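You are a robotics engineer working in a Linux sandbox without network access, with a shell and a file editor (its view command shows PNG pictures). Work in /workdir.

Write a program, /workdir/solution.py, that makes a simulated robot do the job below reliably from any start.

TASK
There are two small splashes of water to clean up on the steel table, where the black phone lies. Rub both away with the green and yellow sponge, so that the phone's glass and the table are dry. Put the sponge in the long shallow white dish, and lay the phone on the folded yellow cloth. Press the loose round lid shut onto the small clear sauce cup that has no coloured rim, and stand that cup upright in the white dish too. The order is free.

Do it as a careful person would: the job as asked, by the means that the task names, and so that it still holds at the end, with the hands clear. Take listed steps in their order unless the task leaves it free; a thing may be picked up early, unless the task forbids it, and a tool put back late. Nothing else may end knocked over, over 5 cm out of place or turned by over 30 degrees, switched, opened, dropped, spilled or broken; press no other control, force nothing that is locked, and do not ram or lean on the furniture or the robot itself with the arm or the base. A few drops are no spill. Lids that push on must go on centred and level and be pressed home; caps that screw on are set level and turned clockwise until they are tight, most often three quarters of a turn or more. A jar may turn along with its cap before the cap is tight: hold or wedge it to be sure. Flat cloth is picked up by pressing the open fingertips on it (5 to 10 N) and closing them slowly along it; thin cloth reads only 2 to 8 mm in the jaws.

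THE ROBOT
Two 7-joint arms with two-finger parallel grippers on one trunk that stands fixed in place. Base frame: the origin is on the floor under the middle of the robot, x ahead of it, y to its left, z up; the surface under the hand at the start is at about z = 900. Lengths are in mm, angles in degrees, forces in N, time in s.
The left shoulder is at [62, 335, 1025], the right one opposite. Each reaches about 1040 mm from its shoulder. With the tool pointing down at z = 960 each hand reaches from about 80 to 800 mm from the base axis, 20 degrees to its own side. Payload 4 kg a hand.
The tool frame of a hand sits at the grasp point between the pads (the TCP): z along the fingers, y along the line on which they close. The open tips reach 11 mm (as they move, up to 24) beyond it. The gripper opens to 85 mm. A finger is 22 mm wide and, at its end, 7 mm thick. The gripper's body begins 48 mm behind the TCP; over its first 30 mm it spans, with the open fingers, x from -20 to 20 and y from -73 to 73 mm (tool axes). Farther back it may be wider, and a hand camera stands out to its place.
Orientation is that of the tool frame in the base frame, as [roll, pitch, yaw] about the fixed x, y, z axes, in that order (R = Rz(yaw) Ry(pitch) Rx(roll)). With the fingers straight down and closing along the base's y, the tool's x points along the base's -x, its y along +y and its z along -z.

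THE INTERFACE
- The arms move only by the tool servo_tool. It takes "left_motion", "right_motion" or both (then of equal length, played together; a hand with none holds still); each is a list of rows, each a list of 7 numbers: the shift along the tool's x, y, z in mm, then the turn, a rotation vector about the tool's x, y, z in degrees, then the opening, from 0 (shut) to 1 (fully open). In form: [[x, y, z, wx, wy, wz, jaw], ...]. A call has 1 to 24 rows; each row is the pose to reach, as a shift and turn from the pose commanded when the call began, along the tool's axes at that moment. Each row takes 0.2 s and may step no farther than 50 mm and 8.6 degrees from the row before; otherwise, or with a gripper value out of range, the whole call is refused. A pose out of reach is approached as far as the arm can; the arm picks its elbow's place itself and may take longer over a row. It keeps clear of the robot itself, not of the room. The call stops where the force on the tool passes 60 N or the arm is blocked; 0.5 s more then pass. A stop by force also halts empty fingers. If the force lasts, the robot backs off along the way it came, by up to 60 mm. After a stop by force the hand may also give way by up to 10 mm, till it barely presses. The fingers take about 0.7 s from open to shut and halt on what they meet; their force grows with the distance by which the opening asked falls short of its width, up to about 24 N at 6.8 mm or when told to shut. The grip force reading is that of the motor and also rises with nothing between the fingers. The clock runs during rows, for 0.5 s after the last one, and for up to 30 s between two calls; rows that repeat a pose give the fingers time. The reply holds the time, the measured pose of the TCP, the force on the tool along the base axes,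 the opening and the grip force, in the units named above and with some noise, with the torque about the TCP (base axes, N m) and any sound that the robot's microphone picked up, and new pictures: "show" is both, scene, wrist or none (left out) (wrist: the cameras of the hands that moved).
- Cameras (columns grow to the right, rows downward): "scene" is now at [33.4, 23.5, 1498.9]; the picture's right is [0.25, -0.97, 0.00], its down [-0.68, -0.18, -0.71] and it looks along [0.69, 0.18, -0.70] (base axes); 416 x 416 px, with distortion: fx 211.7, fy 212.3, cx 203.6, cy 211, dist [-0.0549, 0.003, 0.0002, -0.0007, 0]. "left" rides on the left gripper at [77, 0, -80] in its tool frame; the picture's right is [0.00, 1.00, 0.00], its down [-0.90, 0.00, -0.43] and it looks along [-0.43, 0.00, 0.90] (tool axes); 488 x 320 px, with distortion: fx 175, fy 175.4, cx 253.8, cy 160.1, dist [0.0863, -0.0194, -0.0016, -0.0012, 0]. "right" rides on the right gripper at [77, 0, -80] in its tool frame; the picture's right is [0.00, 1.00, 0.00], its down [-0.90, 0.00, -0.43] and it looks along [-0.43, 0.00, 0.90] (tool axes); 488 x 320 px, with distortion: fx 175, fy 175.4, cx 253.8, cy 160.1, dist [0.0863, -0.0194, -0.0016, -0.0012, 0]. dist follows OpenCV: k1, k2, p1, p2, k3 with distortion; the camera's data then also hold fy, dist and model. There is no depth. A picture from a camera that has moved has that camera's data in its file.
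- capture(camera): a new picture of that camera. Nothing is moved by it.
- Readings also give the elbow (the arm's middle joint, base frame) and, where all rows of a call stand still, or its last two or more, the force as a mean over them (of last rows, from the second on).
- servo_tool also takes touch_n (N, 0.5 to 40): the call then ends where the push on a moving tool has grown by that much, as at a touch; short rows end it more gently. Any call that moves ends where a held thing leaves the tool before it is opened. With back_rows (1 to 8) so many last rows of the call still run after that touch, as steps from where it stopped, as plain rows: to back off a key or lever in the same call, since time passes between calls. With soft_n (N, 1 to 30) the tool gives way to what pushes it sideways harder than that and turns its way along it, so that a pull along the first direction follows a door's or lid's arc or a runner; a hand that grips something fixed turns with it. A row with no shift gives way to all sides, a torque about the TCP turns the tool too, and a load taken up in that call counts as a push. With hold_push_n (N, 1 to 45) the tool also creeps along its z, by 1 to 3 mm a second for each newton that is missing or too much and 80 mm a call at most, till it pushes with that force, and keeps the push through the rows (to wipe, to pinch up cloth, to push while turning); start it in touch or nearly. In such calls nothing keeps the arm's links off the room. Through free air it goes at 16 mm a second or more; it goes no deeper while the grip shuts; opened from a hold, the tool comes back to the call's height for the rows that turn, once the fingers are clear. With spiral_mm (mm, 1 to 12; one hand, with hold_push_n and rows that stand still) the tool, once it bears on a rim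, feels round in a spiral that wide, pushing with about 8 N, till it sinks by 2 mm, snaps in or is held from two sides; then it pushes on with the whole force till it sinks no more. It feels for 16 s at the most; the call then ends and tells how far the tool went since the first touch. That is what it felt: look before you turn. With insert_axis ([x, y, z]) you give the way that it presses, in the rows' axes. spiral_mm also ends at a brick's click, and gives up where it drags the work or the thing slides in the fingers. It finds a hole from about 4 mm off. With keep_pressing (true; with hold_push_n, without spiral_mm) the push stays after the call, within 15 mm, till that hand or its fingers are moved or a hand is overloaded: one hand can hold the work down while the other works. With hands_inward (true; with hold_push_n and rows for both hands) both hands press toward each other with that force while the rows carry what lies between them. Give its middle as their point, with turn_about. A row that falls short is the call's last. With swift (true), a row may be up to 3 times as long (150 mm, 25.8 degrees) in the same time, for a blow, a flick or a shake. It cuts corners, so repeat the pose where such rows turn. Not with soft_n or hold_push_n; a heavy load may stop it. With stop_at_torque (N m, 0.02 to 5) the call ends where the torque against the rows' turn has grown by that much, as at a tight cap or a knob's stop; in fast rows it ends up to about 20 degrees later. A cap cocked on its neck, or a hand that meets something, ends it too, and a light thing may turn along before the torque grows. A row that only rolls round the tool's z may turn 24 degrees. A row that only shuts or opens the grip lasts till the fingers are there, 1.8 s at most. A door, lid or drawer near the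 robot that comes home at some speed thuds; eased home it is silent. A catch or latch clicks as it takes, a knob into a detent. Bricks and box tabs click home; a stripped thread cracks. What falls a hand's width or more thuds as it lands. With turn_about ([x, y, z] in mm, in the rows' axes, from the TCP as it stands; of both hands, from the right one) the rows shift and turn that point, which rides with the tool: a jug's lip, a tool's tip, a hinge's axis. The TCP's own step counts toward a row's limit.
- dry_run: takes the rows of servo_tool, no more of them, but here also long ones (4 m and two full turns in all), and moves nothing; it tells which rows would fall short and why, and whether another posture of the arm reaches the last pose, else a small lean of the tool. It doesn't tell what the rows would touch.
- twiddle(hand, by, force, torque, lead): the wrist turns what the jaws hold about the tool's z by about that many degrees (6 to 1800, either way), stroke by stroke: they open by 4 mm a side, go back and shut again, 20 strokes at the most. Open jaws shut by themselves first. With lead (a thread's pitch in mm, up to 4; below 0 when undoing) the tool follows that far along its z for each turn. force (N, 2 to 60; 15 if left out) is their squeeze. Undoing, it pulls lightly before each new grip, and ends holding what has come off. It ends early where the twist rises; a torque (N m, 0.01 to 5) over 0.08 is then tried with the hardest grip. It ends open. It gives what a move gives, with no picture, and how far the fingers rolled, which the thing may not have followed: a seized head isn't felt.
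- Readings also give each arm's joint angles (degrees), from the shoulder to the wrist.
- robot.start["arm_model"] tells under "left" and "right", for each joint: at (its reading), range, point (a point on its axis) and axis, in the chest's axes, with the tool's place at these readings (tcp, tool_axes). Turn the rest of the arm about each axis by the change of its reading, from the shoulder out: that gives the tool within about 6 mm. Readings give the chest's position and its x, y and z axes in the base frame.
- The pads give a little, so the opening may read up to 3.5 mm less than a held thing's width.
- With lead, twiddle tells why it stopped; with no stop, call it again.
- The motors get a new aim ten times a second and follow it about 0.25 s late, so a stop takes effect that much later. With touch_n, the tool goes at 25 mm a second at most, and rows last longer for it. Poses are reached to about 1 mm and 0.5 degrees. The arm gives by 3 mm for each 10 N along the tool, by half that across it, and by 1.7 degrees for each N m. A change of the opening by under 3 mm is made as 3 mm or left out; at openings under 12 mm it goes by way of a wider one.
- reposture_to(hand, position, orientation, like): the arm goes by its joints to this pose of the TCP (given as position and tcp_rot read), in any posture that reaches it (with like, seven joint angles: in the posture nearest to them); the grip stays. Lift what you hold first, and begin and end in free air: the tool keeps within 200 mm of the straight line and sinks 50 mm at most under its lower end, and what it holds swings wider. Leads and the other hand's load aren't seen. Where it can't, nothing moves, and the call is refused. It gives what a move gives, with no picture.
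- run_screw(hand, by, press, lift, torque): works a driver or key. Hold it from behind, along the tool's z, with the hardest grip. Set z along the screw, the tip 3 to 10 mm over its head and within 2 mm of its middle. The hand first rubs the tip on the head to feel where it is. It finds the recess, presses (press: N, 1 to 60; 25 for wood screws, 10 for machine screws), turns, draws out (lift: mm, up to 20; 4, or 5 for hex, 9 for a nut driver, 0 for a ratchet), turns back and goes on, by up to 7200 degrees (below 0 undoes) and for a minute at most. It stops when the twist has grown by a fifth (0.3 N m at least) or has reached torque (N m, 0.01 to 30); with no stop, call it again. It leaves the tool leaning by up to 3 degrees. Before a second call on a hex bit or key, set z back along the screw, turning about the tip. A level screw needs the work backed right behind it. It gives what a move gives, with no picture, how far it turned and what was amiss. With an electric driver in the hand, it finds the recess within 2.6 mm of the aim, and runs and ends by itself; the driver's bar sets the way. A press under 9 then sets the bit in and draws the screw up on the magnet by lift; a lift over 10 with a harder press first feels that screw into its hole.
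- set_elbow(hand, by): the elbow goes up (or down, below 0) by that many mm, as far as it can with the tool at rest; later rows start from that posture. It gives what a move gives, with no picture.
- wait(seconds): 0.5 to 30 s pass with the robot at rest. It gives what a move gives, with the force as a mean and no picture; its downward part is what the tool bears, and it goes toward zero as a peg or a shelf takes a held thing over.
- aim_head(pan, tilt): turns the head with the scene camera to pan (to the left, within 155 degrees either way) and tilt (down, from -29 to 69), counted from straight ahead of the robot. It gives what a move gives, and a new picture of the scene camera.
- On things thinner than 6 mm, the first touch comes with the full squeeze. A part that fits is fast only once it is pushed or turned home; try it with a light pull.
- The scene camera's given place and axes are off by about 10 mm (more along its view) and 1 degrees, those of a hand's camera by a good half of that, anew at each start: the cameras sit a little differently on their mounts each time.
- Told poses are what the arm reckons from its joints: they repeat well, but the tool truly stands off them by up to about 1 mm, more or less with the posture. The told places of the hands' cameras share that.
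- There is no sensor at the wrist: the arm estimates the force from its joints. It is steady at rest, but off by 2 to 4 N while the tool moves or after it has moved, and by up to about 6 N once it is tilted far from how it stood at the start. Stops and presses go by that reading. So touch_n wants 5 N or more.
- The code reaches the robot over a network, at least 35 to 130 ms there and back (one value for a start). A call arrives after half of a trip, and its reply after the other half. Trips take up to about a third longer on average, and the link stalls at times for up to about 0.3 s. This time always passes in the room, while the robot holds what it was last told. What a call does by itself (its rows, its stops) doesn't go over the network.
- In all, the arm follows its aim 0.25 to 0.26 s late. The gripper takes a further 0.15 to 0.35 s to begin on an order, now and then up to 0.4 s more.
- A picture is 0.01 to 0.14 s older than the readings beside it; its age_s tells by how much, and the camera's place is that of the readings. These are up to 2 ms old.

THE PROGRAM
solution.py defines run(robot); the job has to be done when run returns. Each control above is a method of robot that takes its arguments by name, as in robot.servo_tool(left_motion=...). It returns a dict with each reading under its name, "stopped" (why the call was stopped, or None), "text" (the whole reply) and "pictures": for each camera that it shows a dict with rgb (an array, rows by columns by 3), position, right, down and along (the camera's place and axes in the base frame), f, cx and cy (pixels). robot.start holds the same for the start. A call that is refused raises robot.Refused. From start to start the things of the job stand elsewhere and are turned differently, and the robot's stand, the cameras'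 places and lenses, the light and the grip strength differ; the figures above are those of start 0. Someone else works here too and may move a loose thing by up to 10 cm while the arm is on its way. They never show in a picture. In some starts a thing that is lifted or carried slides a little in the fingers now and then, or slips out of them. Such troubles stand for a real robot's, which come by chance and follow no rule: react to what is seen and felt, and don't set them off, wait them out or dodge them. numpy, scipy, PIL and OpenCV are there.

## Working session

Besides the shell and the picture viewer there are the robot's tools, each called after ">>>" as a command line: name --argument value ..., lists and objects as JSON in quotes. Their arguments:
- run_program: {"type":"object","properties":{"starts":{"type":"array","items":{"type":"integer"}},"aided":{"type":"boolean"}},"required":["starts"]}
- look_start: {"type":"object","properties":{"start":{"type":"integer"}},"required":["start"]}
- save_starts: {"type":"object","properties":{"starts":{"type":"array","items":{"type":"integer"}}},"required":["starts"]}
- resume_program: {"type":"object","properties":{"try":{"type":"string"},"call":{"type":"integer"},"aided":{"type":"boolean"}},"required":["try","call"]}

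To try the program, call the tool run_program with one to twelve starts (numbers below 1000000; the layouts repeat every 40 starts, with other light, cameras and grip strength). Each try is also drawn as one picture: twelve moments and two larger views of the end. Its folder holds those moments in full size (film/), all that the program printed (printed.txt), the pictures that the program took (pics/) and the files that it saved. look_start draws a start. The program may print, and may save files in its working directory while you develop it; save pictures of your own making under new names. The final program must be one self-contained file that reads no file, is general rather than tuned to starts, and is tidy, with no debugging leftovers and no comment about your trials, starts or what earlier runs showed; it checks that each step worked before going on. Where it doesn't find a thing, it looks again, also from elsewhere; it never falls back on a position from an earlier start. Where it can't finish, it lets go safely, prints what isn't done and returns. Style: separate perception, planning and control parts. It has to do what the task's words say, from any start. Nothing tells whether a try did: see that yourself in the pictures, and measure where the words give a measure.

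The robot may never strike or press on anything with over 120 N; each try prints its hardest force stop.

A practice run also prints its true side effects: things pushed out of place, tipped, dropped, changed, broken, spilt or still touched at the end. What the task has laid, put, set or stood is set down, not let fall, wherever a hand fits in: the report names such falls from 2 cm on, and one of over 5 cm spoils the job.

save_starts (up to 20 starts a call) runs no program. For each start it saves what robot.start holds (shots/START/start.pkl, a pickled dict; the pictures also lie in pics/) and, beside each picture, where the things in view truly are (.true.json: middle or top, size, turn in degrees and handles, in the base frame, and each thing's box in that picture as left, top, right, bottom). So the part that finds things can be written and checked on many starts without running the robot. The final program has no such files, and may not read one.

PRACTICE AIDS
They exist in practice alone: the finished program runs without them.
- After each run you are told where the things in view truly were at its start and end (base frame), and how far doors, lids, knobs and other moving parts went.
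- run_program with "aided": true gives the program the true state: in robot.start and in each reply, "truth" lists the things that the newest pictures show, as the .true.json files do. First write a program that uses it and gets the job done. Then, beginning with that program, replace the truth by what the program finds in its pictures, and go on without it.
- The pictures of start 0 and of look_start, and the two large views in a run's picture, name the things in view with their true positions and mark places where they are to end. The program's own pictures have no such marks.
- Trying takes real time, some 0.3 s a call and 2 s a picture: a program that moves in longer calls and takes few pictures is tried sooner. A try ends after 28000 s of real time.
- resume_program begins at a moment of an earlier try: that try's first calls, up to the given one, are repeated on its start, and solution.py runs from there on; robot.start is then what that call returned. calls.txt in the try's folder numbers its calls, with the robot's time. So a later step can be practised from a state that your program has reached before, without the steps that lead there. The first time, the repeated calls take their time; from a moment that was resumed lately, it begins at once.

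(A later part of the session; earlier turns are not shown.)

View /workdir/dev/dry_sheet.png

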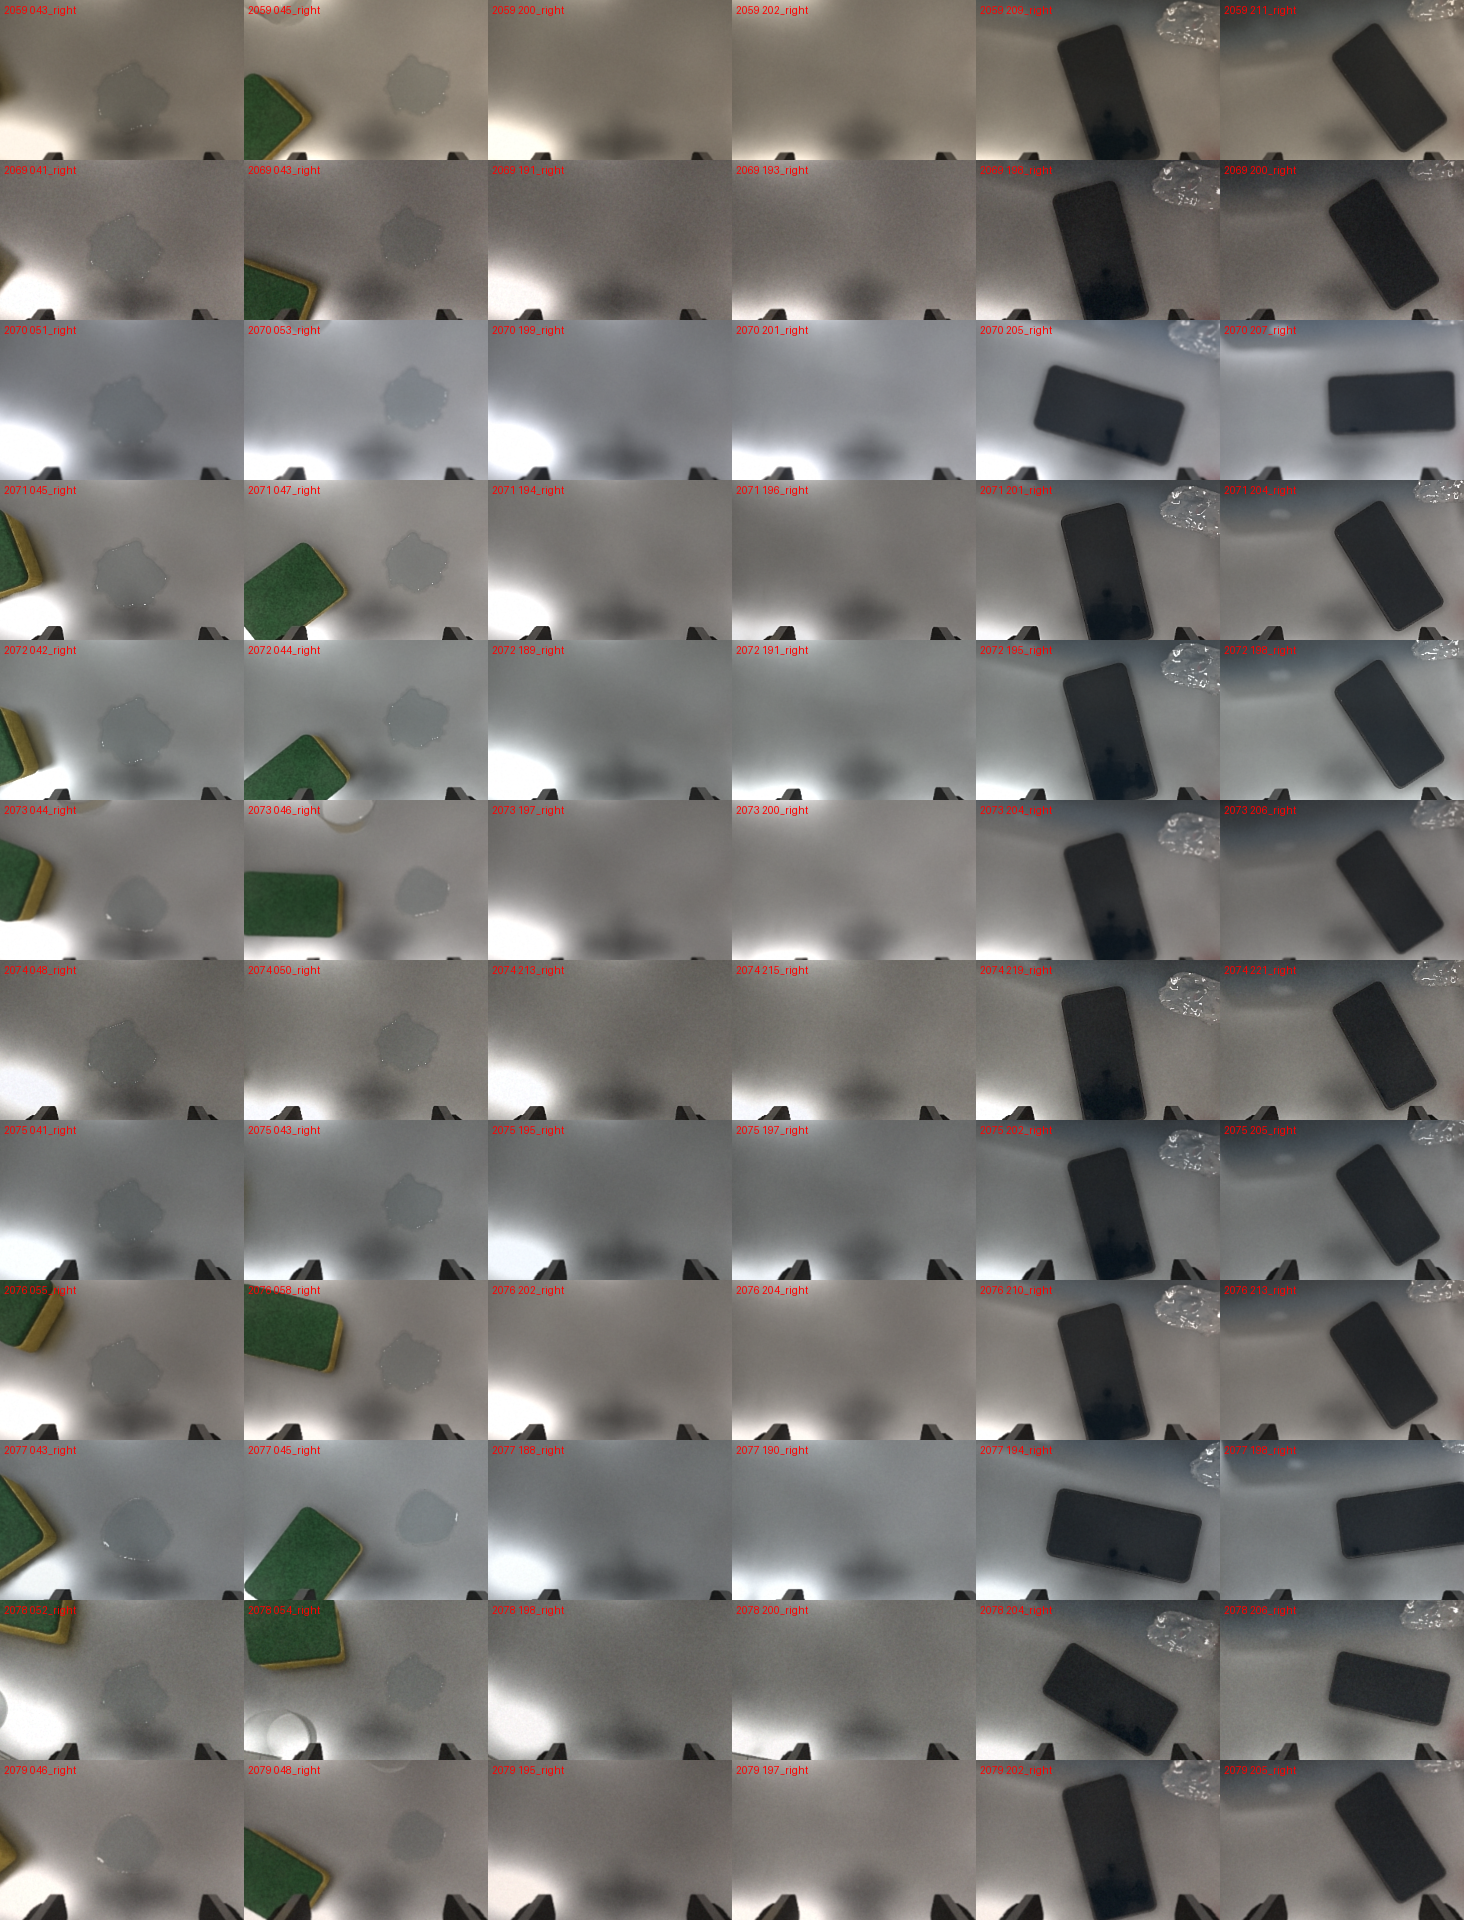

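>>> run_program --starts '[2080,2081,2082,2083,2084,2085,2087,2088,2089,2101,2102,2103]' --aided false

```text
start 2080: the program ran to its end; ended at 521 s after 279 calls; force stops 0; side effects: none; picture: runs/040_start2080/film.png
truly, at the start (base frame, mm): sponge middle [489.0, 93.0, 916.0]; ladle rest top [548.0, 311.0, 904.0], turned 27.0 degrees; sauce cup middle [674.0, -34.0, 920.0], turned 93.0 degrees; ladle rest middle [548.0, 311.0, 912.0], turned 27.0 degrees; mobile phone middle [781.0, -188.0, 904.0], turned 19.0 degrees; folded cleaning cloth middle [780.0, 155.0, 910.0], turned -90.0 degrees; lid side flap middle [640.0, -332.0, 933.0], turned to 15.7 degrees (shut 104.0, open 0.0); box lid middle [616.0, -444.0, 916.0], turned to 7.8 degrees (shut 98.0, open 0.0); fried-chicken box middle [699.0, -465.0, 987.0], turned 80.0 degrees; box lid middle [639.0, -491.0, 916.0], turned to 9.8 degrees (shut 98.0, open 0.0)
truly, at the end (base frame, mm): sponge middle [570.0, 257.0, 920.0]; ladle rest top [548.0, 311.0, 904.0], turned 27.0 degrees; sauce cup middle [522.0, 363.0, 924.0], turned 146.0 degrees; ladle rest middle [548.0, 311.0, 912.0], turned 27.0 degrees; mobile phone middle [773.0, 139.0, 925.0], turned 121.0 degrees; folded cleaning cloth middle [780.0, 155.0, 910.0], turned -90.0 degrees; box lid middle [529.0, -618.0, 961.0], turned to 98.4 degrees (shut 98.0, open 0.0); fried-chicken box middle [558.0, -606.0, 959.0], turned -67.0 degrees; sauce cup lid middle [522.0, 363.0, 942.0], turned -19.0 degrees; lid side flap middle [600.0, -559.0, 907.0], turned to 1.3 degrees (shut 104.0, open 0.0); box lid middle [615.0, -444.0, 917.0], turned to 7.8 degrees (shut 98.0, open 0.0); box lid middle [639.0, -491.0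, 916.0], turned to 9.8 degrees (shut 98.0, open 0.0); fried-chicken box middle [699.0, -465.0, 987.0], turned 80.0 degrees; fried-chicken box middle [704.0, -550.0, 982.0], turned 54.0 degrees; lid side flap middle [639.0, -332.0, 934.0], turned to 15.7 degrees (shut 104.0, open 0.0); corner tab middle [718.0, 569.0, 901.0], turned to 0.0 degrees (shut 88.0, open 0.0)
truly, parts that move: lid side flap turns from 104 (shut) to 0 (open) degrees: 15.7 at the start, 1.3 to 15.7 on the way, 15.7 at the end; box lid turns from 98 (shut) to 0 (open) degrees: 7.8 at the start, 7.8 to 7.8 on the way, 7.8 at the end; box lid turns from 98 (shut) to 0 (open) degrees: 9.8 at the start, 9.8 to 9.8 on the way, 9.8 at the end; corner tab turns from 88 (shut) to 0 (open) degrees: 0 at the start, 0 to 0 on the way, 0 at the end; box lid turns from 98 (shut) to 0 (open) degrees: 7.8 at the start, 1.5 to 7.8 on the way, 7.8 at the end; box lid turns from 98 (shut) to 0 (open) degrees: 98.4 at the start, 98.4 to 98.4 on the way, 98.4 at the end; lid side flap turns from 104 (shut) to 0 (open) degrees: 1.3 at the start, 1.3 to 1.3 on the way, 1.3 at the end; lid side flap turns from 104 (shut) to 0 (open) degrees: 15.7 at the start, 15.7 to 15.7 on the way, 15.7 at the end
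Trouble: the left arm did not arrive (stopped in row 4 (left hand): the held thing left the tool; the commanded pose is now the measured one).

start 2081: the program ran to its end; ended at 373 s after 214 calls; force stops 0; side effects: none; picture: runs/040_start2081/film.png
truly, at the start (base frame, mm): sponge middle [378.0, -36.0, 916.0]; ladle rest top [433.0, 408.0, 904.0], turned -92.0 degrees; sauce cup middle [469.0, 79.0, 920.0], turned -149.0 degrees; ladle rest middle [433.0, 408.0, 912.0], turned -92.0 degrees; mobile phone middle [700.0, -194.0, 904.0], turned -64.0 degrees; folded cleaning cloth middle [680.0, 155.0, 910.0], turned -90.0 degrees; lid side flap middle [540.0, -332.0, 933.0], turned to 15.7 degrees (shut 104.0, open 0.0); lid side flap middle [774.0, 275.0, 1016.0], turned to -0.0 degrees (shut 101.0, open 0.0); rice meal box middle [685.0, 395.0, 929.0], turned -88.0 degrees; box lid middle [515.0, -444.0, 916.0], turned to 7.8 degrees (shut 98.0, open 0.0); box lid middle [771.0, 398.0, 1025.0], turned to -8.0 degrees (shut 97.0, open 0.0); fried-chicken box middle [599.0, -465.0, 987.0], turned 80.0 degrees
truly, at the end (base frame, mm): sponge middle [492.0, 401.0, 920.0]; ladle rest top [433.0, 408.0, 904.0], turned -92.0 degrees; sauce cup middle [376.0, 409.0, 924.0], turned -90.0 degrees; ladle rest middle [433.0, 408.0, 912.0], turned -92.0 degrees; mobile phone middle [687.0, 152.0, 925.0], turned -49.0 degrees; folded cleaning cloth middle [680.0, 155.0, 910.0], turned -90.0 degrees; box lid middle [429.0, -618.0, 961.0], turned to 98.4 degrees (shut 98.0, open 0.0); fried-chicken box middle [458.0, -606.0, 959.0], turned -67.0 degrees; sauce cup lid middle [376.0, 409.0, 942.0], turned -30.0 degrees; fried-chicken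 box middle [599.0, -465.0, 987.0], turned 80.0 degrees; fried-chicken box middle [604.0, -550.0, 982.0], turned 54.0 degrees; lid side flap middle [500.0, -559.0, 908.0], turned to 1.3 degrees (shut 104.0, open 0.0); lid side flap middle [475.0, -589.0, 903.0], turned to 3.6 degrees (shut 104.0, open 0.0); box lid middle [515.0, -444.0, 916.0], turned to 7.8 degrees (shut 98.0, open 0.0); box lid middle [538.0, -492.0, 916.0], turned to 9.8 degrees (shut 98.0, open 0.0); lid side flap middle [540.0, -332.0, 933.0], turned to 15.7 degrees (shut 104.0, open 0.0)
truly, parts that move: lid side flap turns from 104 (shut) to 0 (open) degrees: 15.7 at the start, 15.7 to 15.7 on the way, 15.7 at the end; lid side flap turns from 101 (shut) to 0 (open) degrees: -0 at the start, -0 to -0 on the way, -0 at the end; box lid turns from 98 (shut) to 0 (open) degrees: 7.8 at the start, 7.8 to 7.8 on the way, 7.8 at the end; box lid turns from 97 (shut) to 0 (open) degrees: -8 at the start, -8 to -8 on the way, -8 at the end; corner tab turns from 89 (shut) to 0 (open) degrees: 0 at the start, 0 to 0 on the way, 0 at the end; corner tab turns from 88 (shut) to 0 (open) degrees: 0 at the start, 0 to 0 on the way, 0 at the end; lid side flap turns from 101 (shut) to 0 (open) degrees: -0 at the start, -0 to -0 on the way, -0 at the end; front wall panel turns from 83 (shut) to 0 (open) degrees: 0 at the start, 0 to 0 on the way, 0 at the end

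start 2082: the program ran to its end; ended at 366 s after 205 calls; force stops 0; side effects: none; picture: runs/040_start2082/film.png
truly, at the start (base frame, mm): sponge middle [569.0, 0.0, 916.0]; ladle rest top [550.0, 200.0, 904.0], turned 0.0 degrees; sauce cup middle [703.0, -61.0, 920.0], turned -64.0 degrees; ladle rest middle [550.0, 200.0, 912.0], turned 0.0 degrees; mobile phone middle [800.0, -194.0, 904.0], turned -64.0 degrees; folded cleaning cloth middle [749.0, 156.0, 910.0], turned 1.0 degrees; lid side flap middle [640.0, -332.0, 933.0], turned to 15.7 degrees (shut 104.0, open 0.0); box lid middle [615.0, -444.0, 916.0], turned to 7.8 degrees (shut 98.0, open 0.0); fried-chicken box middle [699.0, -465.0, 987.0], turned 80.0 degrees; box lid middle [638.0, -492.0, 916.0], turned to 9.8 degrees (shut 98.0, open 0.0)
truly, at the end (base frame, mm): sponge middle [551.0, 142.0, 920.0]; ladle rest top [550.0, 200.0, 904.0], turned 0.0 degrees; sauce cup middle [551.0, 258.0, 924.0], turned -35.0 degrees; ladle rest middle [550.0, 200.0, 912.0], turned 0.0 degrees; mobile phone middle [749.0, 156.0, 925.0], turned -49.0 degrees; folded cleaning cloth middle [749.0, 156.0, 910.0], turned 1.0 degrees; box lid middle [529.0, -618.0, 961.0], turned to 98.4 degrees (shut 98.0, open 0.0); fried-chicken box middle [558.0, -606.0, 959.0], turned -67.0 degrees; lid side flap middle [600.0, -559.0, 908.0], turned to 1.3 degrees (shut 104.0, open 0.0); box lid middle [615.0, -444.0, 916.0], turned to 7.8 degrees (shut 98.0, open 0.0); box lid middle [638.0, -492.0, 916.0], turned to 9.8 degrees (shut 98.0, open 0.0); fried-chicken box middle [699.0, -465.0, 987.0], turned 80.0 degrees; fried-chicken box middle [704.0, -550.0, 982.0], turned 54.0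 degrees; sauce cup lid middle [551.0, 258.0, 942.0], turned -46.0 degrees; lid side flap middle [640.0, -332.0, 933.0], turned to 15.7 degrees (shut 104.0, open 0.0); corner tab middle [718.0, 569.0, 901.0], turned to 0.0 degrees (shut 88.0, open 0.0)
truly, parts that move: lid side flap turns from 104 (shut) to 0 (open) degrees: 15.7 at the start, 15.7 to 15.7 on the way, 15.7 at the end; box lid turns from 98 (shut) to 0 (open) degrees: 7.8 at the start, 7.8 to 7.8 on the way, 7.8 at the end; box lid turns from 98 (shut) to 0 (open) degrees: 9.8 at the start, 9.8 to 9.8 on the way, 9.8 at the end; corner tab turns from 88 (shut) to 0 (open) degrees: 0 at the start, 0 to 0 on the way, 0 at the end; corner tab turns from 89 (shut) to 0 (open) degrees: 0 at the start, 0 to 0 on the way, 0 at the end; box lid turns from 98 (shut) to 0 (open) degrees: 7.8 at the start, 1.5 to 7.8 on the way, 7.8 at the end; box lid turns from 98 (shut) to 0 (open) degrees: 98.4 at the start, 98.4 to 98.4 on the way, 98.4 at the end; lid side flap turns from 104 (shut) to 0 (open) degrees: 1.3 at the start, 1.3 to 1.3 on the way, 1.3 at the end

start 2083: the program ran to its end; ended at 363 s after 200 calls; force stops 0; side effects: none; picture: runs/040_start2083/film.png
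truly, at the start (base frame, mm): sponge middle [457.0, -74.0, 916.0]; ladle rest top [521.0, 157.0, 904.0], turned -10.0 degrees; sauce cup middle [611.0, -239.0, 920.0], turned 93.0 degrees; ladle rest middle [521.0, 157.0, 912.0], turned -10.0 degrees; mobile phone middle [750.0, -244.0, 904.0], turned -64.0 degrees; folded cleaning cloth middle [730.0, 105.0, 910.0], turned -90.0 degrees; lid side flap middle [590.0, -382.0, 933.0], turned to 15.7 degrees (shut 104.0, open 0.0); box lid middle [565.0, -494.0, 916.0], turned to 7.8 degrees (shut 98.0, open 0.0); fried-chicken box middle [649.0, -515.0, 987.0], turned 80.0 degrees; box lid middle [588.0, -542.0, 916.0], turned to 9.8 degrees (shut 98.0, open 0.0)
truly, at the end (base frame, mm): sponge middle [507.0, 101.0, 920.0]; ladle rest top [521.0, 157.0, 904.0], turned -10.0 degrees; sauce cup middle [531.0, 214.0, 924.0], turned 128.0 degrees; ladle rest middle [521.0, 157.0, 912.0], turned -10.0 degrees; mobile phone middle [730.0, 104.0, 925.0], turned -60.0 degrees; folded cleaning cloth middle [730.0, 105.0, 910.0], turned -90.0 degrees; box lid middle [479.0, -668.0, 961.0], turned to 98.4 degrees (shut 98.0, open 0.0); fried-chicken box middle [508.0, -656.0, 959.0], turned -67.0 degrees; box lid middle [565.0, -494.0, 916.0], turned to 7.8 degrees (shut 98.0, open 0.0); fried-chicken box middle [649.0, -515.0, 987.0], turned 80.0 degrees; lid side flap middle [550.0, -609.0, 908.0], turned to 1.3 degrees (shut 104.0, open 0.0); box lid middle [588.0, -542.0, 916.0], turned to 9.8 degrees (shut 98.0, open 0.0); lid side flap middle [525.0, -639.0, 903.0], turned to 3.6 degrees (shut 104.0, open 0.0); fried-chicken box middle [654.0, -600.0, 982.0], turned 54.0 degrees; lid side flap middle [590.0,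 -382.0, 933.0], turned to 15.7 degrees (shut 104.0, open 0.0); corner tab middle [668.0, 519.0, 901.0], turned to 0.0 degrees (shut 88.0, open 0.0)
truly, parts that move: lid side flap turns from 104 (shut) to 0 (open) degrees: 15.7 at the start, 15.7 to 15.7 on the way, 15.7 at the end; box lid turns from 98 (shut) to 0 (open) degrees: 7.8 at the start, 7.8 to 7.8 on the way, 7.8 at the end; box lid turns from 98 (shut) to 0 (open) degrees: 9.8 at the start, 9.8 to 9.8 on the way, 9.8 at the end; corner tab turns from 89 (shut) to 0 (open) degrees: 0 at the start, 0 to 0 on the way, 0 at the end; corner tab turns from 88 (shut) to 0 (open) degrees: 0 at the start, 0 to 0 on the way, 0 at the end; front wall panel turns from 83 (shut) to 0 (open) degrees: 0 at the start, 0 to 0 on the way, 0 at the end; front wall panel turns from 82 (shut) to 0 (open) degrees: 0 at the start, 0 to 0 on the way, 0 at the end; box lid turns from 98 (shut) to 0 (open) degrees: 7.8 at the start, 1.5 to 7.8 on the way, 7.8 at the end

start 2084: the program ran to its end; ended at 339 s after 196 calls; force stops 0; side effects: none; picture: runs/040_start2084/film.png
truly, at the start (base frame, mm): sponge middle [494.0, -27.0, 916.0]; ladle rest top [532.0, 210.0, 904.0], turned 20.0 degrees; sauce cup middle [717.0, -119.0, 920.0], turned 160.0 degrees; ladle rest middle [532.0, 210.0, 912.0], turned 20.0 degrees; mobile phone middle [800.0, -244.0, 904.0], turned -64.0 degrees; folded cleaning cloth middle [780.0, 105.0, 910.0], turned -90.0 degrees; lid side flap middle [640.0, -382.0, 933.0], turned to 15.7 degrees (shut 104.0, open 0.0); box lid middle [616.0, -494.0, 916.0], turned to 7.8 degrees (shut 98.0, open 0.0)
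truly, at the end (base frame, mm): sponge middle [549.0, 154.0, 920.0]; ladle rest top [532.0, 210.0, 904.0], turned 20.0 degrees; sauce cup middle [513.0, 266.0, 924.0], turned -163.0 degrees; ladle rest middle [532.0, 210.0, 912.0], turned 20.0 degrees; mobile phone middle [785.0, 104.0, 925.0], turned -62.0 degrees; folded cleaning cloth middle [780.0, 105.0, 910.0], turned -90.0 degrees; box lid middle [529.0, -668.0, 961.0], turned to 98.4 degrees (shut 98.0, open 0.0); fried-chicken box middle [558.0, -656.0, 959.0], turned -67.0 degrees; box lid middle [616.0, -494.0, 916.0], turned to 7.8 degrees (shut 98.0, open 0.0); lid side flap middle [600.0, -609.0, 908.0], turned to 1.3 degrees (shut 104.0, open 0.0); box lid middle [639.0, -541.0, 916.0], turned to 9.8 degrees (shut 98.0, open 0.0); fried-chicken box middle [699.0, -515.0, 987.0], turned 80.0 degrees; sauce cup lid middle [513.0, 266.0, 942.0], turned -53.0 degrees; lid side flap middle [640.0, -382.0, 933.0], turned to 15.7 degrees (shut 104.0, open 0.0); fried-chicken box middle [704.0, -600.0, 982.0], turned 54.0 degrees; corner tab middle [718.0, 519.0, 901.0], turned to 0.0 degrees (shut 88.0, open 0.0)
truly, parts that move: lid side flap turns from 104 (shut) to 0 (open) degrees: 15.7 at the start, 15.7 to 15.7 on the way, 15.7 at the end; box lid turns from 98 (shut) to 0 (open) degrees: 7.8 at the start, 1.5 to 7.8 on the way, 7.8 at the end; corner tab turns from 88 (shut) to 0 (open) degrees: 0 at the start, 0 to 0 on the way, 0 at the end; corner tab turns from 89 (shut) to 0 (open) degrees: 0 at the start, 0 to 0 on the way, 0 at the end; box lid turns from 98 (shut) to 0 (open) degrees: 98.4 at the start, 98.4 to 98.4 on the way, 98.4 at the end; box lid turns from 98 (shut) to 0 (open) degrees: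 7.8 at the start, 7.8 to 7.8 on the way, 7.8 at the end; lid side flap turns from 104 (shut) to 0 (open) degrees: 15.7 at the start, 15.7 to 15.7 on the way, 15.7 at the end; box lid turns from 98 (shut) to 0 (open) degrees: 9.8 at the start, 9.8 to 9.8 on the way, 9.8 at the end

start 2085: the program ran to its end; ended at 382 s after 208 calls; force stops 0; side effects: none; picture: runs/040_start2085/film.png
truly, at the start (base frame, mm): sponge middle [435.0, -34.0, 916.0]; ladle rest top [523.0, 186.0, 904.0], turned -176.0 degrees; sauce cup middle [671.0, 6.0, 920.0], turned -1.0 degrees; ladle rest middle [523.0, 186.0, 912.0], turned -176.0 degrees; mobile phone middle [750.0, -194.0, 904.0], turned -64.0 degrees; folded cleaning cloth middle [730.0, 155.0, 910.0], turned -90.0 degrees; lid side flap middle [590.0, -332.0, 933.0], turned to 15.7 degrees (shut 104.0, open 0.0); box lid middle [565.0, -444.0, 916.0], turned to 7.8 degrees (shut 98.0, open 0.0); fried-chicken box middle [649.0, -465.0, 987.0], turned 80.0 degrees; box lid middle [588.0, -492.0, 916.0], turned to 9.8 degrees (shut 98.0, open 0.0)
truly, at the end (base frame, mm): sponge middle [522.0, 128.0, 920.0]; ladle rest top [523.0, 186.0, 904.0], turned -176.0 degrees; sauce cup middle [520.0, 245.0, 924.0], turned 22.0 degrees; ladle rest middle [523.0, 186.0, 912.0], turned -176.0 degrees; mobile phone middle [732.0, 153.0, 925.0], turned -58.0 degrees; folded cleaning cloth middle [730.0, 155.0, 910.0], turned -90.0 degrees; box lid middle [479.0, -618.0, 961.0], turned to 98.4 degrees (shut 98.0, open 0.0); fried-chicken box middle [508.0, -606.0, 959.0], turned -67.0 degrees; lid side flap middle [525.0, -589.0, 903.0], turned to 3.6 degrees (shut 104.0, open 0.0); lid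 side flap middle [550.0, -559.0, 908.0], turned to 1.3 degrees (shut 104.0, open 0.0); fried-chicken box middle [649.0, -465.0, 987.0], turned 80.0 degrees; box lid middle [565.0, -444.0, 916.0], turned to 7.8 degrees (shut 98.0, open 0.0); fried-chicken box middle [654.0, -550.0, 982.0], turned 54.0 degrees; box lid middle [588.0, -492.0, 916.0], turned to 9.8 degrees (shut 98.0, open 0.0); lid side flap middle [590.0, -332.0, 933.0], turned to 15.7 degrees (shut 104.0, open 0.0); sauce cup lid middle [520.0, 245.0, 942.0], turned -71.0 degrees
truly, parts that move: lid side flap turns from 104 (shut) to 0 (open) degrees: 15.7 at the start, 15.7 to 15.7 on the way, 15.7 at the end; box lid turns from 98 (shut) to 0 (open) degrees: 7.8 at the start, 7.8 to 7.8 on the way, 7.8 at the end; box lid turns from 98 (shut) to 0 (open) degrees: 9.8 at the start, 9.8 to 9.8 on the way, 9.8 at the end; corner tab turns from 89 (shut) to 0 (open) degrees: 0 at the start, 0 to 0 on the way, 0 at the end; corner tab turns from 88 (shut) to 0 (open) degrees: 0 at the start, 0 to 0 on the way, 0 at the end; front wall panel turns from 83 (shut) to 0 (open) degrees: 0 at the start, 0 to 0 on the way, 0 at the end; front wall panel turns from 82 (shut) to 0 (open) degrees: 0 at the start, 0 to 0 on the way, 0 at the end; box lid turns from 98 (shut) to 0 (open) degrees: 7.8 at the start, 1.5 to 98.4 on the way, 1.5 at the end

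start 2087: the program ran to its end; ended at 446 s after 258 calls; force stops 0; side effects: none; picture: runs/040_start2087/film.png
truly, at the start (base frame, mm): sponge middle [457.0, -35.0, 916.0]; ladle rest top [488.0, 246.0, 904.0], turned 154.0 degrees; sauce cup middle [627.0, -41.0, 920.0], turned 100.0 degrees; ladle rest middle [488.0, 246.0, 912.0], turned 154.0 degrees; mobile phone middle [750.0, -194.0, 904.0], turned -64.0 degrees; folded cleaning cloth middle [730.0, 155.0, 910.0], turned -90.0 degrees; lid side flap middle [590.0, -332.0, 933.0], turned to 15.7 degrees (shut 104.0, open 0.0); rice meal box middle [735.0, 395.0, 929.0], turned -88.0 degrees; sauce cup lid middle [780.0, -20.0, 905.0], turned -90.0 degrees
truly, at the end (base frame, mm): sponge middle [465.0, 191.0, 920.0]; ladle rest top [488.0, 246.0, 904.0], turned 154.0 degrees; sauce cup middle [513.0, 298.0, 924.0], turned 120.0 degrees; ladle rest middle [488.0, 246.0, 912.0], turned 154.0 degrees; mobile phone middle [729.0, 155.0, 925.0], turned -59.0 degrees; folded cleaning cloth middle [730.0, 155.0, 910.0], turned -90.0 degrees; box lid middle [479.0, -618.0, 961.0], turned to 98.4 degrees (shut 98.0, open 0.0); fried-chicken box middle [508.0, -606.0, 959.0], turned -67.0 degrees; lid side flap middle [525.0, -589.0, 903.0], turned to 3.6 degrees (shut 104.0, open 0.0); lid side flap middle [550.0, -559.0, 908.0], turned to 1.3 degrees (shut 104.0, open 0.0); box lid middle [565.0, -444.0, 916.0], turned to 7.8 degrees (shut 98.0, open 0.0); fried-chicken box middle [649.0, -465.0, 987.0], turned 80.0 degrees; fried-chicken box middle [654.0, -550.0, 982.0], turned 54.0 degrees; box lid middle [588.0, -492.0, 916.0], turned to 9.8 degrees (shut 98.0, open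 0.0); sauce cup lid middle [513.0, 298.0, 942.0], turned -73.0 degrees; lid side flap middle [590.0, -332.0, 933.0], turned to 15.7 degrees (shut 104.0, open 0.0)
truly, parts that move: lid side flap turns from 104 (shut) to 0 (open) degrees: 15.7 at the start, 1.3 to 15.7 on the way, 15.7 at the end; corner tab turns from 89 (shut) to 0 (open) degrees: 0 at the start, 0 to 0 on the way, 0 at the end; corner tab turns from 88 (shut) to 0 (open) degrees: 0 at the start, 0 to 0 on the way, 0 at the end; front wall panel turns from 83 (shut) to 0 (open) degrees: 0 at the start, 0 to 0 on the way, 0 at the end; front wall panel turns from 82 (shut) to 0 (open) degrees: 0 at the start, 0 to 0 on the way, 0 at the end; box lid turns from 98 (shut) to 0 (open) degrees: 98.4 at the start, 98.4 to 98.4 on the way, 98.4 at the end; box lid turns from 98 (shut) to 0 (open) degrees: 7.8 at the start, 7.8 to 7.8 on the way, 7.8 at the end; lid side flap turns from 104 (shut) to 0 (open) degrees: 1.3 at the start, 1.3 to 1.3 on the way, 1.3 at the end
Trouble: the right arm did not arrive (stopped in row 5 (right hand): the held thing left the tool; the commanded pose is now the measured one).

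start 2088: the program ran to its end; ended at 378 s after 206 calls; force stops 0; side effects: none; picture: runs/040_start2088/film.png
truly, at the start (base frame, mm): sponge middle [444.0, -82.0, 916.0]; ladle rest top [489.0, 326.0, 904.0], turned -147.0 degrees; sauce cup middle [592.0, -110.0, 920.0], turned 88.0 degrees; ladle rest middle [489.0, 326.0, 912.0], turned -147.0 degrees; mobile phone middle [750.0, -244.0, 904.0], turned -64.0 degrees; folded cleaning cloth middle [730.0, 105.0, 910.0], turned -90.0 degrees; lid side flap middle [590.0, -382.0, 933.0], turned to 15.7 degrees (shut 104.0, open 0.0); box lid middle [566.0, -494.0, 916.0], turned to 7.8 degrees (shut 98.0, open 0.0); sauce cup lid middle [780.0, -70.0, 905.0], turned -90.0 degrees; fried-chicken box middle [649.0, -515.0, 987.0], turned 80.0 degrees; box lid middle [589.0, -541.0, 916.0], turned to 9.8 degrees (shut 98.0, open 0.0)
truly, at the end (base frame, mm): sponge middle [516.0, 275.0, 920.0]; ladle rest top [489.0, 326.0, 904.0], turned -147.0 degrees; sauce cup middle [457.0, 375.0, 924.0], turned 119.0 degrees; ladle rest middle [489.0, 326.0, 912.0], turned -147.0 degrees; mobile phone middle [726.0, 105.0, 925.0], turned -59.0 degrees; folded cleaning cloth middle [730.0, 105.0, 910.0], turned -90.0 degrees; box lid middle [479.0, -668.0, 961.0], turned to 98.4 degrees (shut 98.0, open 0.0); fried-chicken box middle [508.0, -656.0, 959.0], turned -67.0 degrees; sauce cup lid middle [457.0, 375.0, 942.0], turned -57.0 degrees; box lid middle [566.0, -494.0, 916.0], turned to 7.8 degrees (shut 98.0, open 0.0); fried-chicken box middle [649.0, -515.0, 987.0], turned 80.0 degrees; lid side flap middle [550.0, -609.0, 908.0], turned to 1.3 degrees (shut 104.0, open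 0.0); box lid middle [589.0, -541.0, 916.0], turned to 9.8 degrees (shut 98.0, open 0.0); lid side flap middle [525.0, -638.0, 903.0], turned to 3.6 degrees (shut 104.0, open 0.0); fried-chicken box middle [654.0, -600.0, 982.0], turned 54.0 degrees; lid side flap middle [590.0, -382.0, 933.0], turned to 15.7 degrees (shut 104.0, open 0.0)
truly, parts that move: lid side flap turns from 104 (shut) to 0 (open) degrees: 15.7 at the start, 15.7 to 15.7 on the way, 15.7 at the end; box lid turns from 98 (shut) to 0 (open) degrees: 7.8 at the start, 7.8 to 7.8 on the way, 7.8 at the end; box lid turns from 98 (shut) to 0 (open) degrees: 9.8 at the start, 9.8 to 9.8 on the way, 9.8 at the end; corner tab turns from 88 (shut) to 0 (open) degrees: 0 at the start, 0 to 0 on the way, 0 at the end; front wall panel turns from 83 (shut) to 0 (open) degrees: 0 at the start, 0 to 0 on the way, 0 at the end; front wall panel turns from 82 (shut) to 0 (open) degrees: 0 at the start, 0 to 0 on the way, 0 at the end; box lid turns from 98 (shut) to 0 (open) degrees: 7.8 at the start, 1.5 to 7.8 on the way, 7.8 at the end; lid side flap turns from 104 (shut) to 0 (open) degrees: 15.7 at the start, 15.7 to 15.7 on the way, 15.7 at the end

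start 2089: the program ran to its end; ended at 357 s after 200 calls; force stops 0; side effects: none; picture: runs/040_start2089/film.png
truly, at the start (base frame, mm): sponge middle [447.0, -34.0, 916.0]; ladle rest top [469.0, 235.0, 904.0], turned 12.0 degrees; sauce cup middle [669.0, -47.0, 920.0], turned -149.0 degrees; ladle rest middle [469.0, 235.0, 912.0], turned 12.0 degrees; mobile phone middle [732.0, -201.0, 904.0], turned 179.0 degrees; folded cleaning cloth middle [751.0, 155.0, 910.0], turned 87.0 degrees; lid side flap middle [590.0, -332.0, 933.0], turned to 15.7 degrees (shut 104.0, open 0.0); box lid middle [565.0, -444.0, 916.0], turned to 7.8 degrees (shut 98.0, open 0.0); fried-chicken box middle [649.0, -465.0, 987.0], turned 80.0 degrees; box lid middle [588.0, -492.0, 916.0], turned to 9.8 degrees (shut 98.0, open 0.0); rice meal box middle [735.0, 395.0, 929.0], turned -88.0 degrees; lid side flap middle [824.0, 275.0, 1016.0], turned to -0.0 degrees (shut 101.0, open 0.0); lid side flap middle [550.0, -559.0, 908.0], turned to 1.3 degrees (shut 104.0, open 0.0)
truly, at the end (base frame, mm): sponge middle [474.0, 176.0, 920.0]; ladle rest top [469.0, 235.0, 904.0], turned 12.0 degrees; sauce cup middle [459.0, 291.0, 924.0], turned -124.0 degrees; ladle rest middle [469.0, 235.0, 912.0], turned 12.0 degrees; mobile phone middle [748.0, 153.0, 925.0], turned 133.0 degrees; folded cleaning cloth middle [751.0, 155.0, 910.0], turned 87.0 degrees; box lid middle [479.0, -618.0, 961.0], turned to 98.4 degrees (shut 98.0, open 0.0); fried-chicken box middle [508.0, -606.0, 959.0], turned -67.0 degrees; lid side flap middle [525.0, -589.0, 903.0], turned to 3.6 degrees (shut 104.0, open 0.0); lid side flap middle [550.0, -559.0, 908.0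], turned to 1.3 degrees (shut 104.0, open 0.0); box lid middle [565.0, -444.0, 916.0], turned to 7.8 degrees (shut 98.0, open 0.0); fried-chicken box middle [649.0, -465.0, 987.0], turned 80.0 degrees; fried-chicken box middle [654.0, -550.0, 982.0], turned 54.0 degrees; box lid middle [588.0, -492.0, 916.0], turned to 9.8 degrees (shut 98.0, open 0.0); sauce cup lid middle [459.0, 291.0, 942.0], turned -64.0 degrees; lid side flap middle [590.0, -332.0, 933.0], turned to 15.7 degrees (shut 104.0, open 0.0)
truly, parts that move: lid side flap turns from 104 (shut) to 0 (open) degrees: 15.7 at the start, 15.7 to 15.7 on the way, 15.7 at the end; box lid turns from 98 (shut) to 0 (open) degrees: 7.8 at the start, 7.8 to 7.8 on the way, 7.8 at the end; box lid turns from 98 (shut) to 0 (open) degrees: 9.8 at the start, 9.8 to 9.8 on the way, 9.8 at the end; lid side flap turns from 101 (shut) to 0 (open) degrees: -0 at the start, -0 to -0 on the way, -0 at the end; lid side flap turns from 104 (shut) to 0 (open) degrees: 1.3 at the start, 1.3 to 1.3 on the way, 1.3 at the end; corner tab turns from 89 (shut) to 0 (open) degrees: 0 at the start, 0 to 0 on the way, 0 at the end; corner tab turns from 88 (shut) to 0 (open) degrees: 0 at the start, 0 to 0 on the way, 0 at the end; front wall panel turns from 83 (shut) to 0 (open) degrees: 0 at the start, 0 to 0 on the way, 0 at the end

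start 2101: the program ran to its end; ended at 376 s after 213 calls; force stops 0; side effects: none; picture: runs/040_start2101/film.png
truly, at the start (base frame, mm): sponge middle [481.0, 16.0, 916.0]; ladle rest top [500.0, 250.0, 904.0], turned 0.0 degrees; sauce cup middle [631.0, -2.0, 920.0], turned -50.0 degrees; ladle rest middle [500.0, 250.0, 912.0], turned 0.0 degrees; mobile phone middle [750.0, -144.0, 904.0], turned -64.0 degrees; folded cleaning cloth middle [691.0, 199.0, 910.0], turned -85.0 degrees; lid side flap middle [590.0, -282.0, 933.0], turned to 15.7 degrees (shut 104.0, open 0.0); sauce cup lid middle [780.0, 30.0, 905.0], turned -90.0 degrees; box lid middle [565.0, -394.0, 916.0], turned to 7.8 degrees (shut 98.0, open 0.0)
truly, at the end (base frame, mm): sponge middle [496.0, 194.0, 920.0]; ladle rest top [500.0, 250.0, 904.0], turned 0.0 degrees; sauce cup middle [502.0, 316.0, 924.0], turned -20.0 degrees; ladle rest middle [500.0, 250.0, 912.0], turned 0.0 degrees; mobile phone middle [690.0, 197.0, 925.0], turned -44.0 degrees; folded cleaning cloth middle [691.0, 199.0, 910.0], turned -85.0 degrees; box lid middle [479.0, -568.0, 961.0], turned to 98.4 degrees (shut 98.0, open 0.0); fried-chicken box middle [508.0, -556.0, 959.0], turned -67.0 degrees; lid side flap middle [550.0, -509.0, 908.0], turned to 1.3 degrees (shut 104.0, open 0.0); fried-chicken box middle [654.0, -500.0, 982.0], turned 54.0 degrees; sauce cup lid middle [502.0, 316.0, 942.0], turned -78.0 degrees; fried-chicken box middle [649.0, -415.0, 987.0], turned 80.0 degrees; box lid middle [588.0, -442.0, 916.0], turned to 9.8 degrees (shut 98.0, open 0.0); box lid middle [565.0, -394.0, 916.0], turned to 7.8 degrees (shut 98.0, open 0.0); fried-chicken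 box middle [715.0, -621.0, 995.0], turned 7.0 degrees; fried-chicken box middle [751.0, -562.0, 1008.0], turned 24.0 degrees
truly, parts that move: lid side flap turns from 104 (shut) to 0 (open) degrees: 15.7 at the start, 1.3 to 15.7 on the way, 1.3 at the end; box lid turns from 98 (shut) to 0 (open) degrees: 7.8 at the start, 1.5 to 98.4 on the way, 7.8 at the end; corner tab turns from 89 (shut) to 0 (open) degrees: 0 at the start, 0 to 0 on the way, 0 at the end; corner tab turns from 88 (shut) to 0 (open) degrees: 0 at the start, 0 to 0 on the way, 0 at the end; box lid turns from 98 (shut) to 0 (open) degrees: 98.4 at the start, 98.4 to 98.4 on the way, 98.4 at the end; lid side flap turns from 104 (shut) to 0 (open) degrees: 1.3 at the start, 1.3 to 1.3 on the way, 1.3 at the end; box lid turns from 98 (shut) to 0 (open) degrees: 7.8 at the start, 7.8 to 7.8 on the way, 7.8 at the end; box lid turns from 98 (shut) to 0 (open) degrees: 9.8 at the start, 9.8 to 9.8 on the way, 9.8 at the end

start 2102: the program ran to its end; ended at 401 s after 215 calls; force stops 0; side effects: none; picture: runs/040_start2102/film.png
truly, at the start (base frame, mm): sponge middle [476.0, 43.0, 916.0]; ladle rest top [481.0, 417.0, 904.0], turned -159.0 degrees; sauce cup middle [610.0, -93.0, 920.0], turned -102.0 degrees; ladle rest middle [481.0, 417.0, 912.0], turned -159.0 degrees; mobile phone middle [750.0, -194.0, 904.0], turned -64.0 degrees; folded cleaning cloth middle [730.0, 155.0, 910.0], turned -90.0 degrees; lid side flap middle [590.0, -332.0, 933.0], turned to 15.7 degrees (shut 104.0, open 0.0); rice meal box middle [735.0, 395.0, 929.0], turned -88.0 degrees; lid side flap middle [824.0, 275.0, 1016.0], turned to -0.0 degrees (shut 101.0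, open 0.0)
truly, at the end (base frame, mm): sponge middle [498.0, 362.0, 920.0]; ladle rest top [481.0, 417.0, 904.0], turned -159.0 degrees; sauce cup middle [461.0, 471.0, 924.0], turned -37.0 degrees; ladle rest middle [481.0, 417.0, 912.0], turned -159.0 degrees; mobile phone middle [728.0, 156.0, 925.0], turned -59.0 degrees; folded cleaning cloth middle [730.0, 155.0, 910.0], turned -90.0 degrees; sauce cup lid middle [461.0, 471.0, 942.0], turned -25.0 degrees; box lid middle [479.0, -618.0, 961.0], turned to 98.4 degrees (shut 98.0, open 0.0); fried-chicken box middle [508.0, -606.0, 959.0], turned -67.0 degrees; lid side flap middle [525.0, -589.0, 903.0], turned to 3.6 degrees (shut 104.0, open 0.0); lid side flap middle [550.0, -559.0, 908.0], turned to 1.3 degrees (shut 104.0, open 0.0); box lid middle [565.0, -444.0, 916.0], turned to 7.8 degrees (shut 98.0, open 0.0); fried-chicken box middle [649.0, -465.0, 987.0], turned 80.0 degrees; fried-chicken box middle [654.0, -550.0, 982.0], turned 54.0 degrees; box lid middle [588.0, -492.0, 916.0], turned to 9.8 degrees (shut 98.0, open 0.0); lid side flap middle [590.0, -332.0, 933.0], turned to 15.7 degrees (shut 104.0, open 0.0)
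truly, parts that move: lid side flap turns from 104 (shut) to 0 (open) degrees: 15.7 at the start, 15.7 to 15.7 on the way, 15.7 at the end; lid side flap turns from 101 (shut) to 0 (open) degrees: -0 at the start, -0 to -0 on the way, -0 at the end; lid side flap turns from 104 (shut) to 0 (open) degrees: 15.7 at the start, 15.7 to 15.7 on the way, 15.7 at the end; corner tab turns from 88 (shut) to 0 (open) degrees: 0 at the start, 0 to 0 on the way, 0 at the end; corner tab turns from 89 (shut) to 0 (open) degrees: 0 at the start, 0 to 0 on the way, 0 at the end; front wall panel turns from 83 (shut) to 0 (open) degrees: 0 at the start, 0 to 0 on the way, 0 at the end; front wall panel turns from 82 (shut) to 0 (open) degrees: 0 at the start, 0 to 0 on the way, 0 at the end; box lid turns from 98 (shut) to 0 (open) degrees: 98.4 at the start, 98.4 to 98.4 on the way, 98.4 at the end

start 2103: the program ran to its end; ended at 363 s after 205 calls; force stops 0; side effects: none; picture: runs/040_start2103/film.png
truly, at the start (base frame, mm): sponge middle [434.0, 35.0, 916.0]; ladle rest top [492.0, 322.0, 904.0], turned -21.0 degrees; sauce cup middle [604.0, 12.0, 920.0], turned -178.0 degrees; ladle rest middle [492.0, 322.0, 912.0], turned -21.0 degrees; mobile phone middle [750.0, -144.0, 904.0], turned -64.0 degrees; folded cleaning cloth middle [746.0, 203.0, 910.0], turned 101.0 degrees; lid side flap middle [590.0, -282.0, 933.0], turned to 15.7 degrees (shut 104.0, open 0.0); box lid middle [565.0, -394.0, 916.0], turned to 7.8 degrees (shut 98.0, open 0.0)
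truly, at the end (base frame, mm): sponge middle [477.0, 282.0, 920.0]; ladle rest top [492.0, 322.0, 904.0], turned -21.0 degrees; sauce cup middle [514.0, 377.0, 924.0], turned -171.0 degrees; ladle rest middle [492.0, 322.0, 912.0], turned -21.0 degrees; mobile phone middle [746.0, 198.0, 925.0], turned -45.0 degrees; folded cleaning cloth middle [746.0, 203.0, 910.0], turned 101.0 degrees; box lid middle [479.0, -568.0, 961.0], turned to 98.4 degrees (shut 98.0, open 0.0); fried-chicken box middle [508.0, -556.0, 959.0], turned -67.0 degrees; sauce cup lid middle [514.0, 377.0, 942.0], turned -98.0 degrees; lid side flap middle [550.0, -509.0, 908.0], turned to 1.3 degrees (shut 104.0, open 0.0); fried-chicken box middle [654.0, -500.0, 982.0], turned 54.0 degrees; fried-chicken box middle [649.0, -415.0, 987.0], turned 80.0 degrees; box lid middle [588.0, -442.0, 916.0], turned to 9.8 degrees (shut 98.0, open 0.0); box lid middle [565.0, -394.0, 916.0], turned to 7.8 degrees (shut 98.0, open 0.0); fried-chicken box middle [715.0, -621.0, 995.0], turned 7.0 degrees; lid side flap middle [590.0, -282.0, 933.0], turned to 15.7 degrees (shut 104.0, open 0.0)
truly, parts that move: lid side flap turns from 104 (shut) to 0 (open) degrees: 15.7 at the start, 1.3 to 15.7 on the way, 15.7 at the end; box lid turns from 98 (shut) to 0 (open) degrees: 7.8 at the start, 1.5 to 98.4 on the way, 7.8 at the end; corner tab turns from 89 (shut) to 0 (open) degrees: 0 at the start, 0 to 0 on the way, 0 at the end; corner tab turns from 88 (shut) to 0 (open) degrees: 0 at the start, 0 to 0 on the way, 0 at the end; box lid turns from 98 (shut) to 0 (open) degrees: 98.4 at the start, 98.4 to 98.4 on the way, 98.4 at the end; lid side flap turns from 104 (shut) to 0 (open) degrees: 3.6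 at the start, 3.6 to 3.6 on the way, 3.6 at the end; lid side flap turns from 104 (shut) to 0 (open) degrees: 1.3 at the start, 1.3 to 1.3 on the way, 1.3 at the end; box lid turns from 98 (shut) to 0 (open) degrees: 7.8 at the start, 7.8 to 7.8 on the way, 7.8 at the end
```

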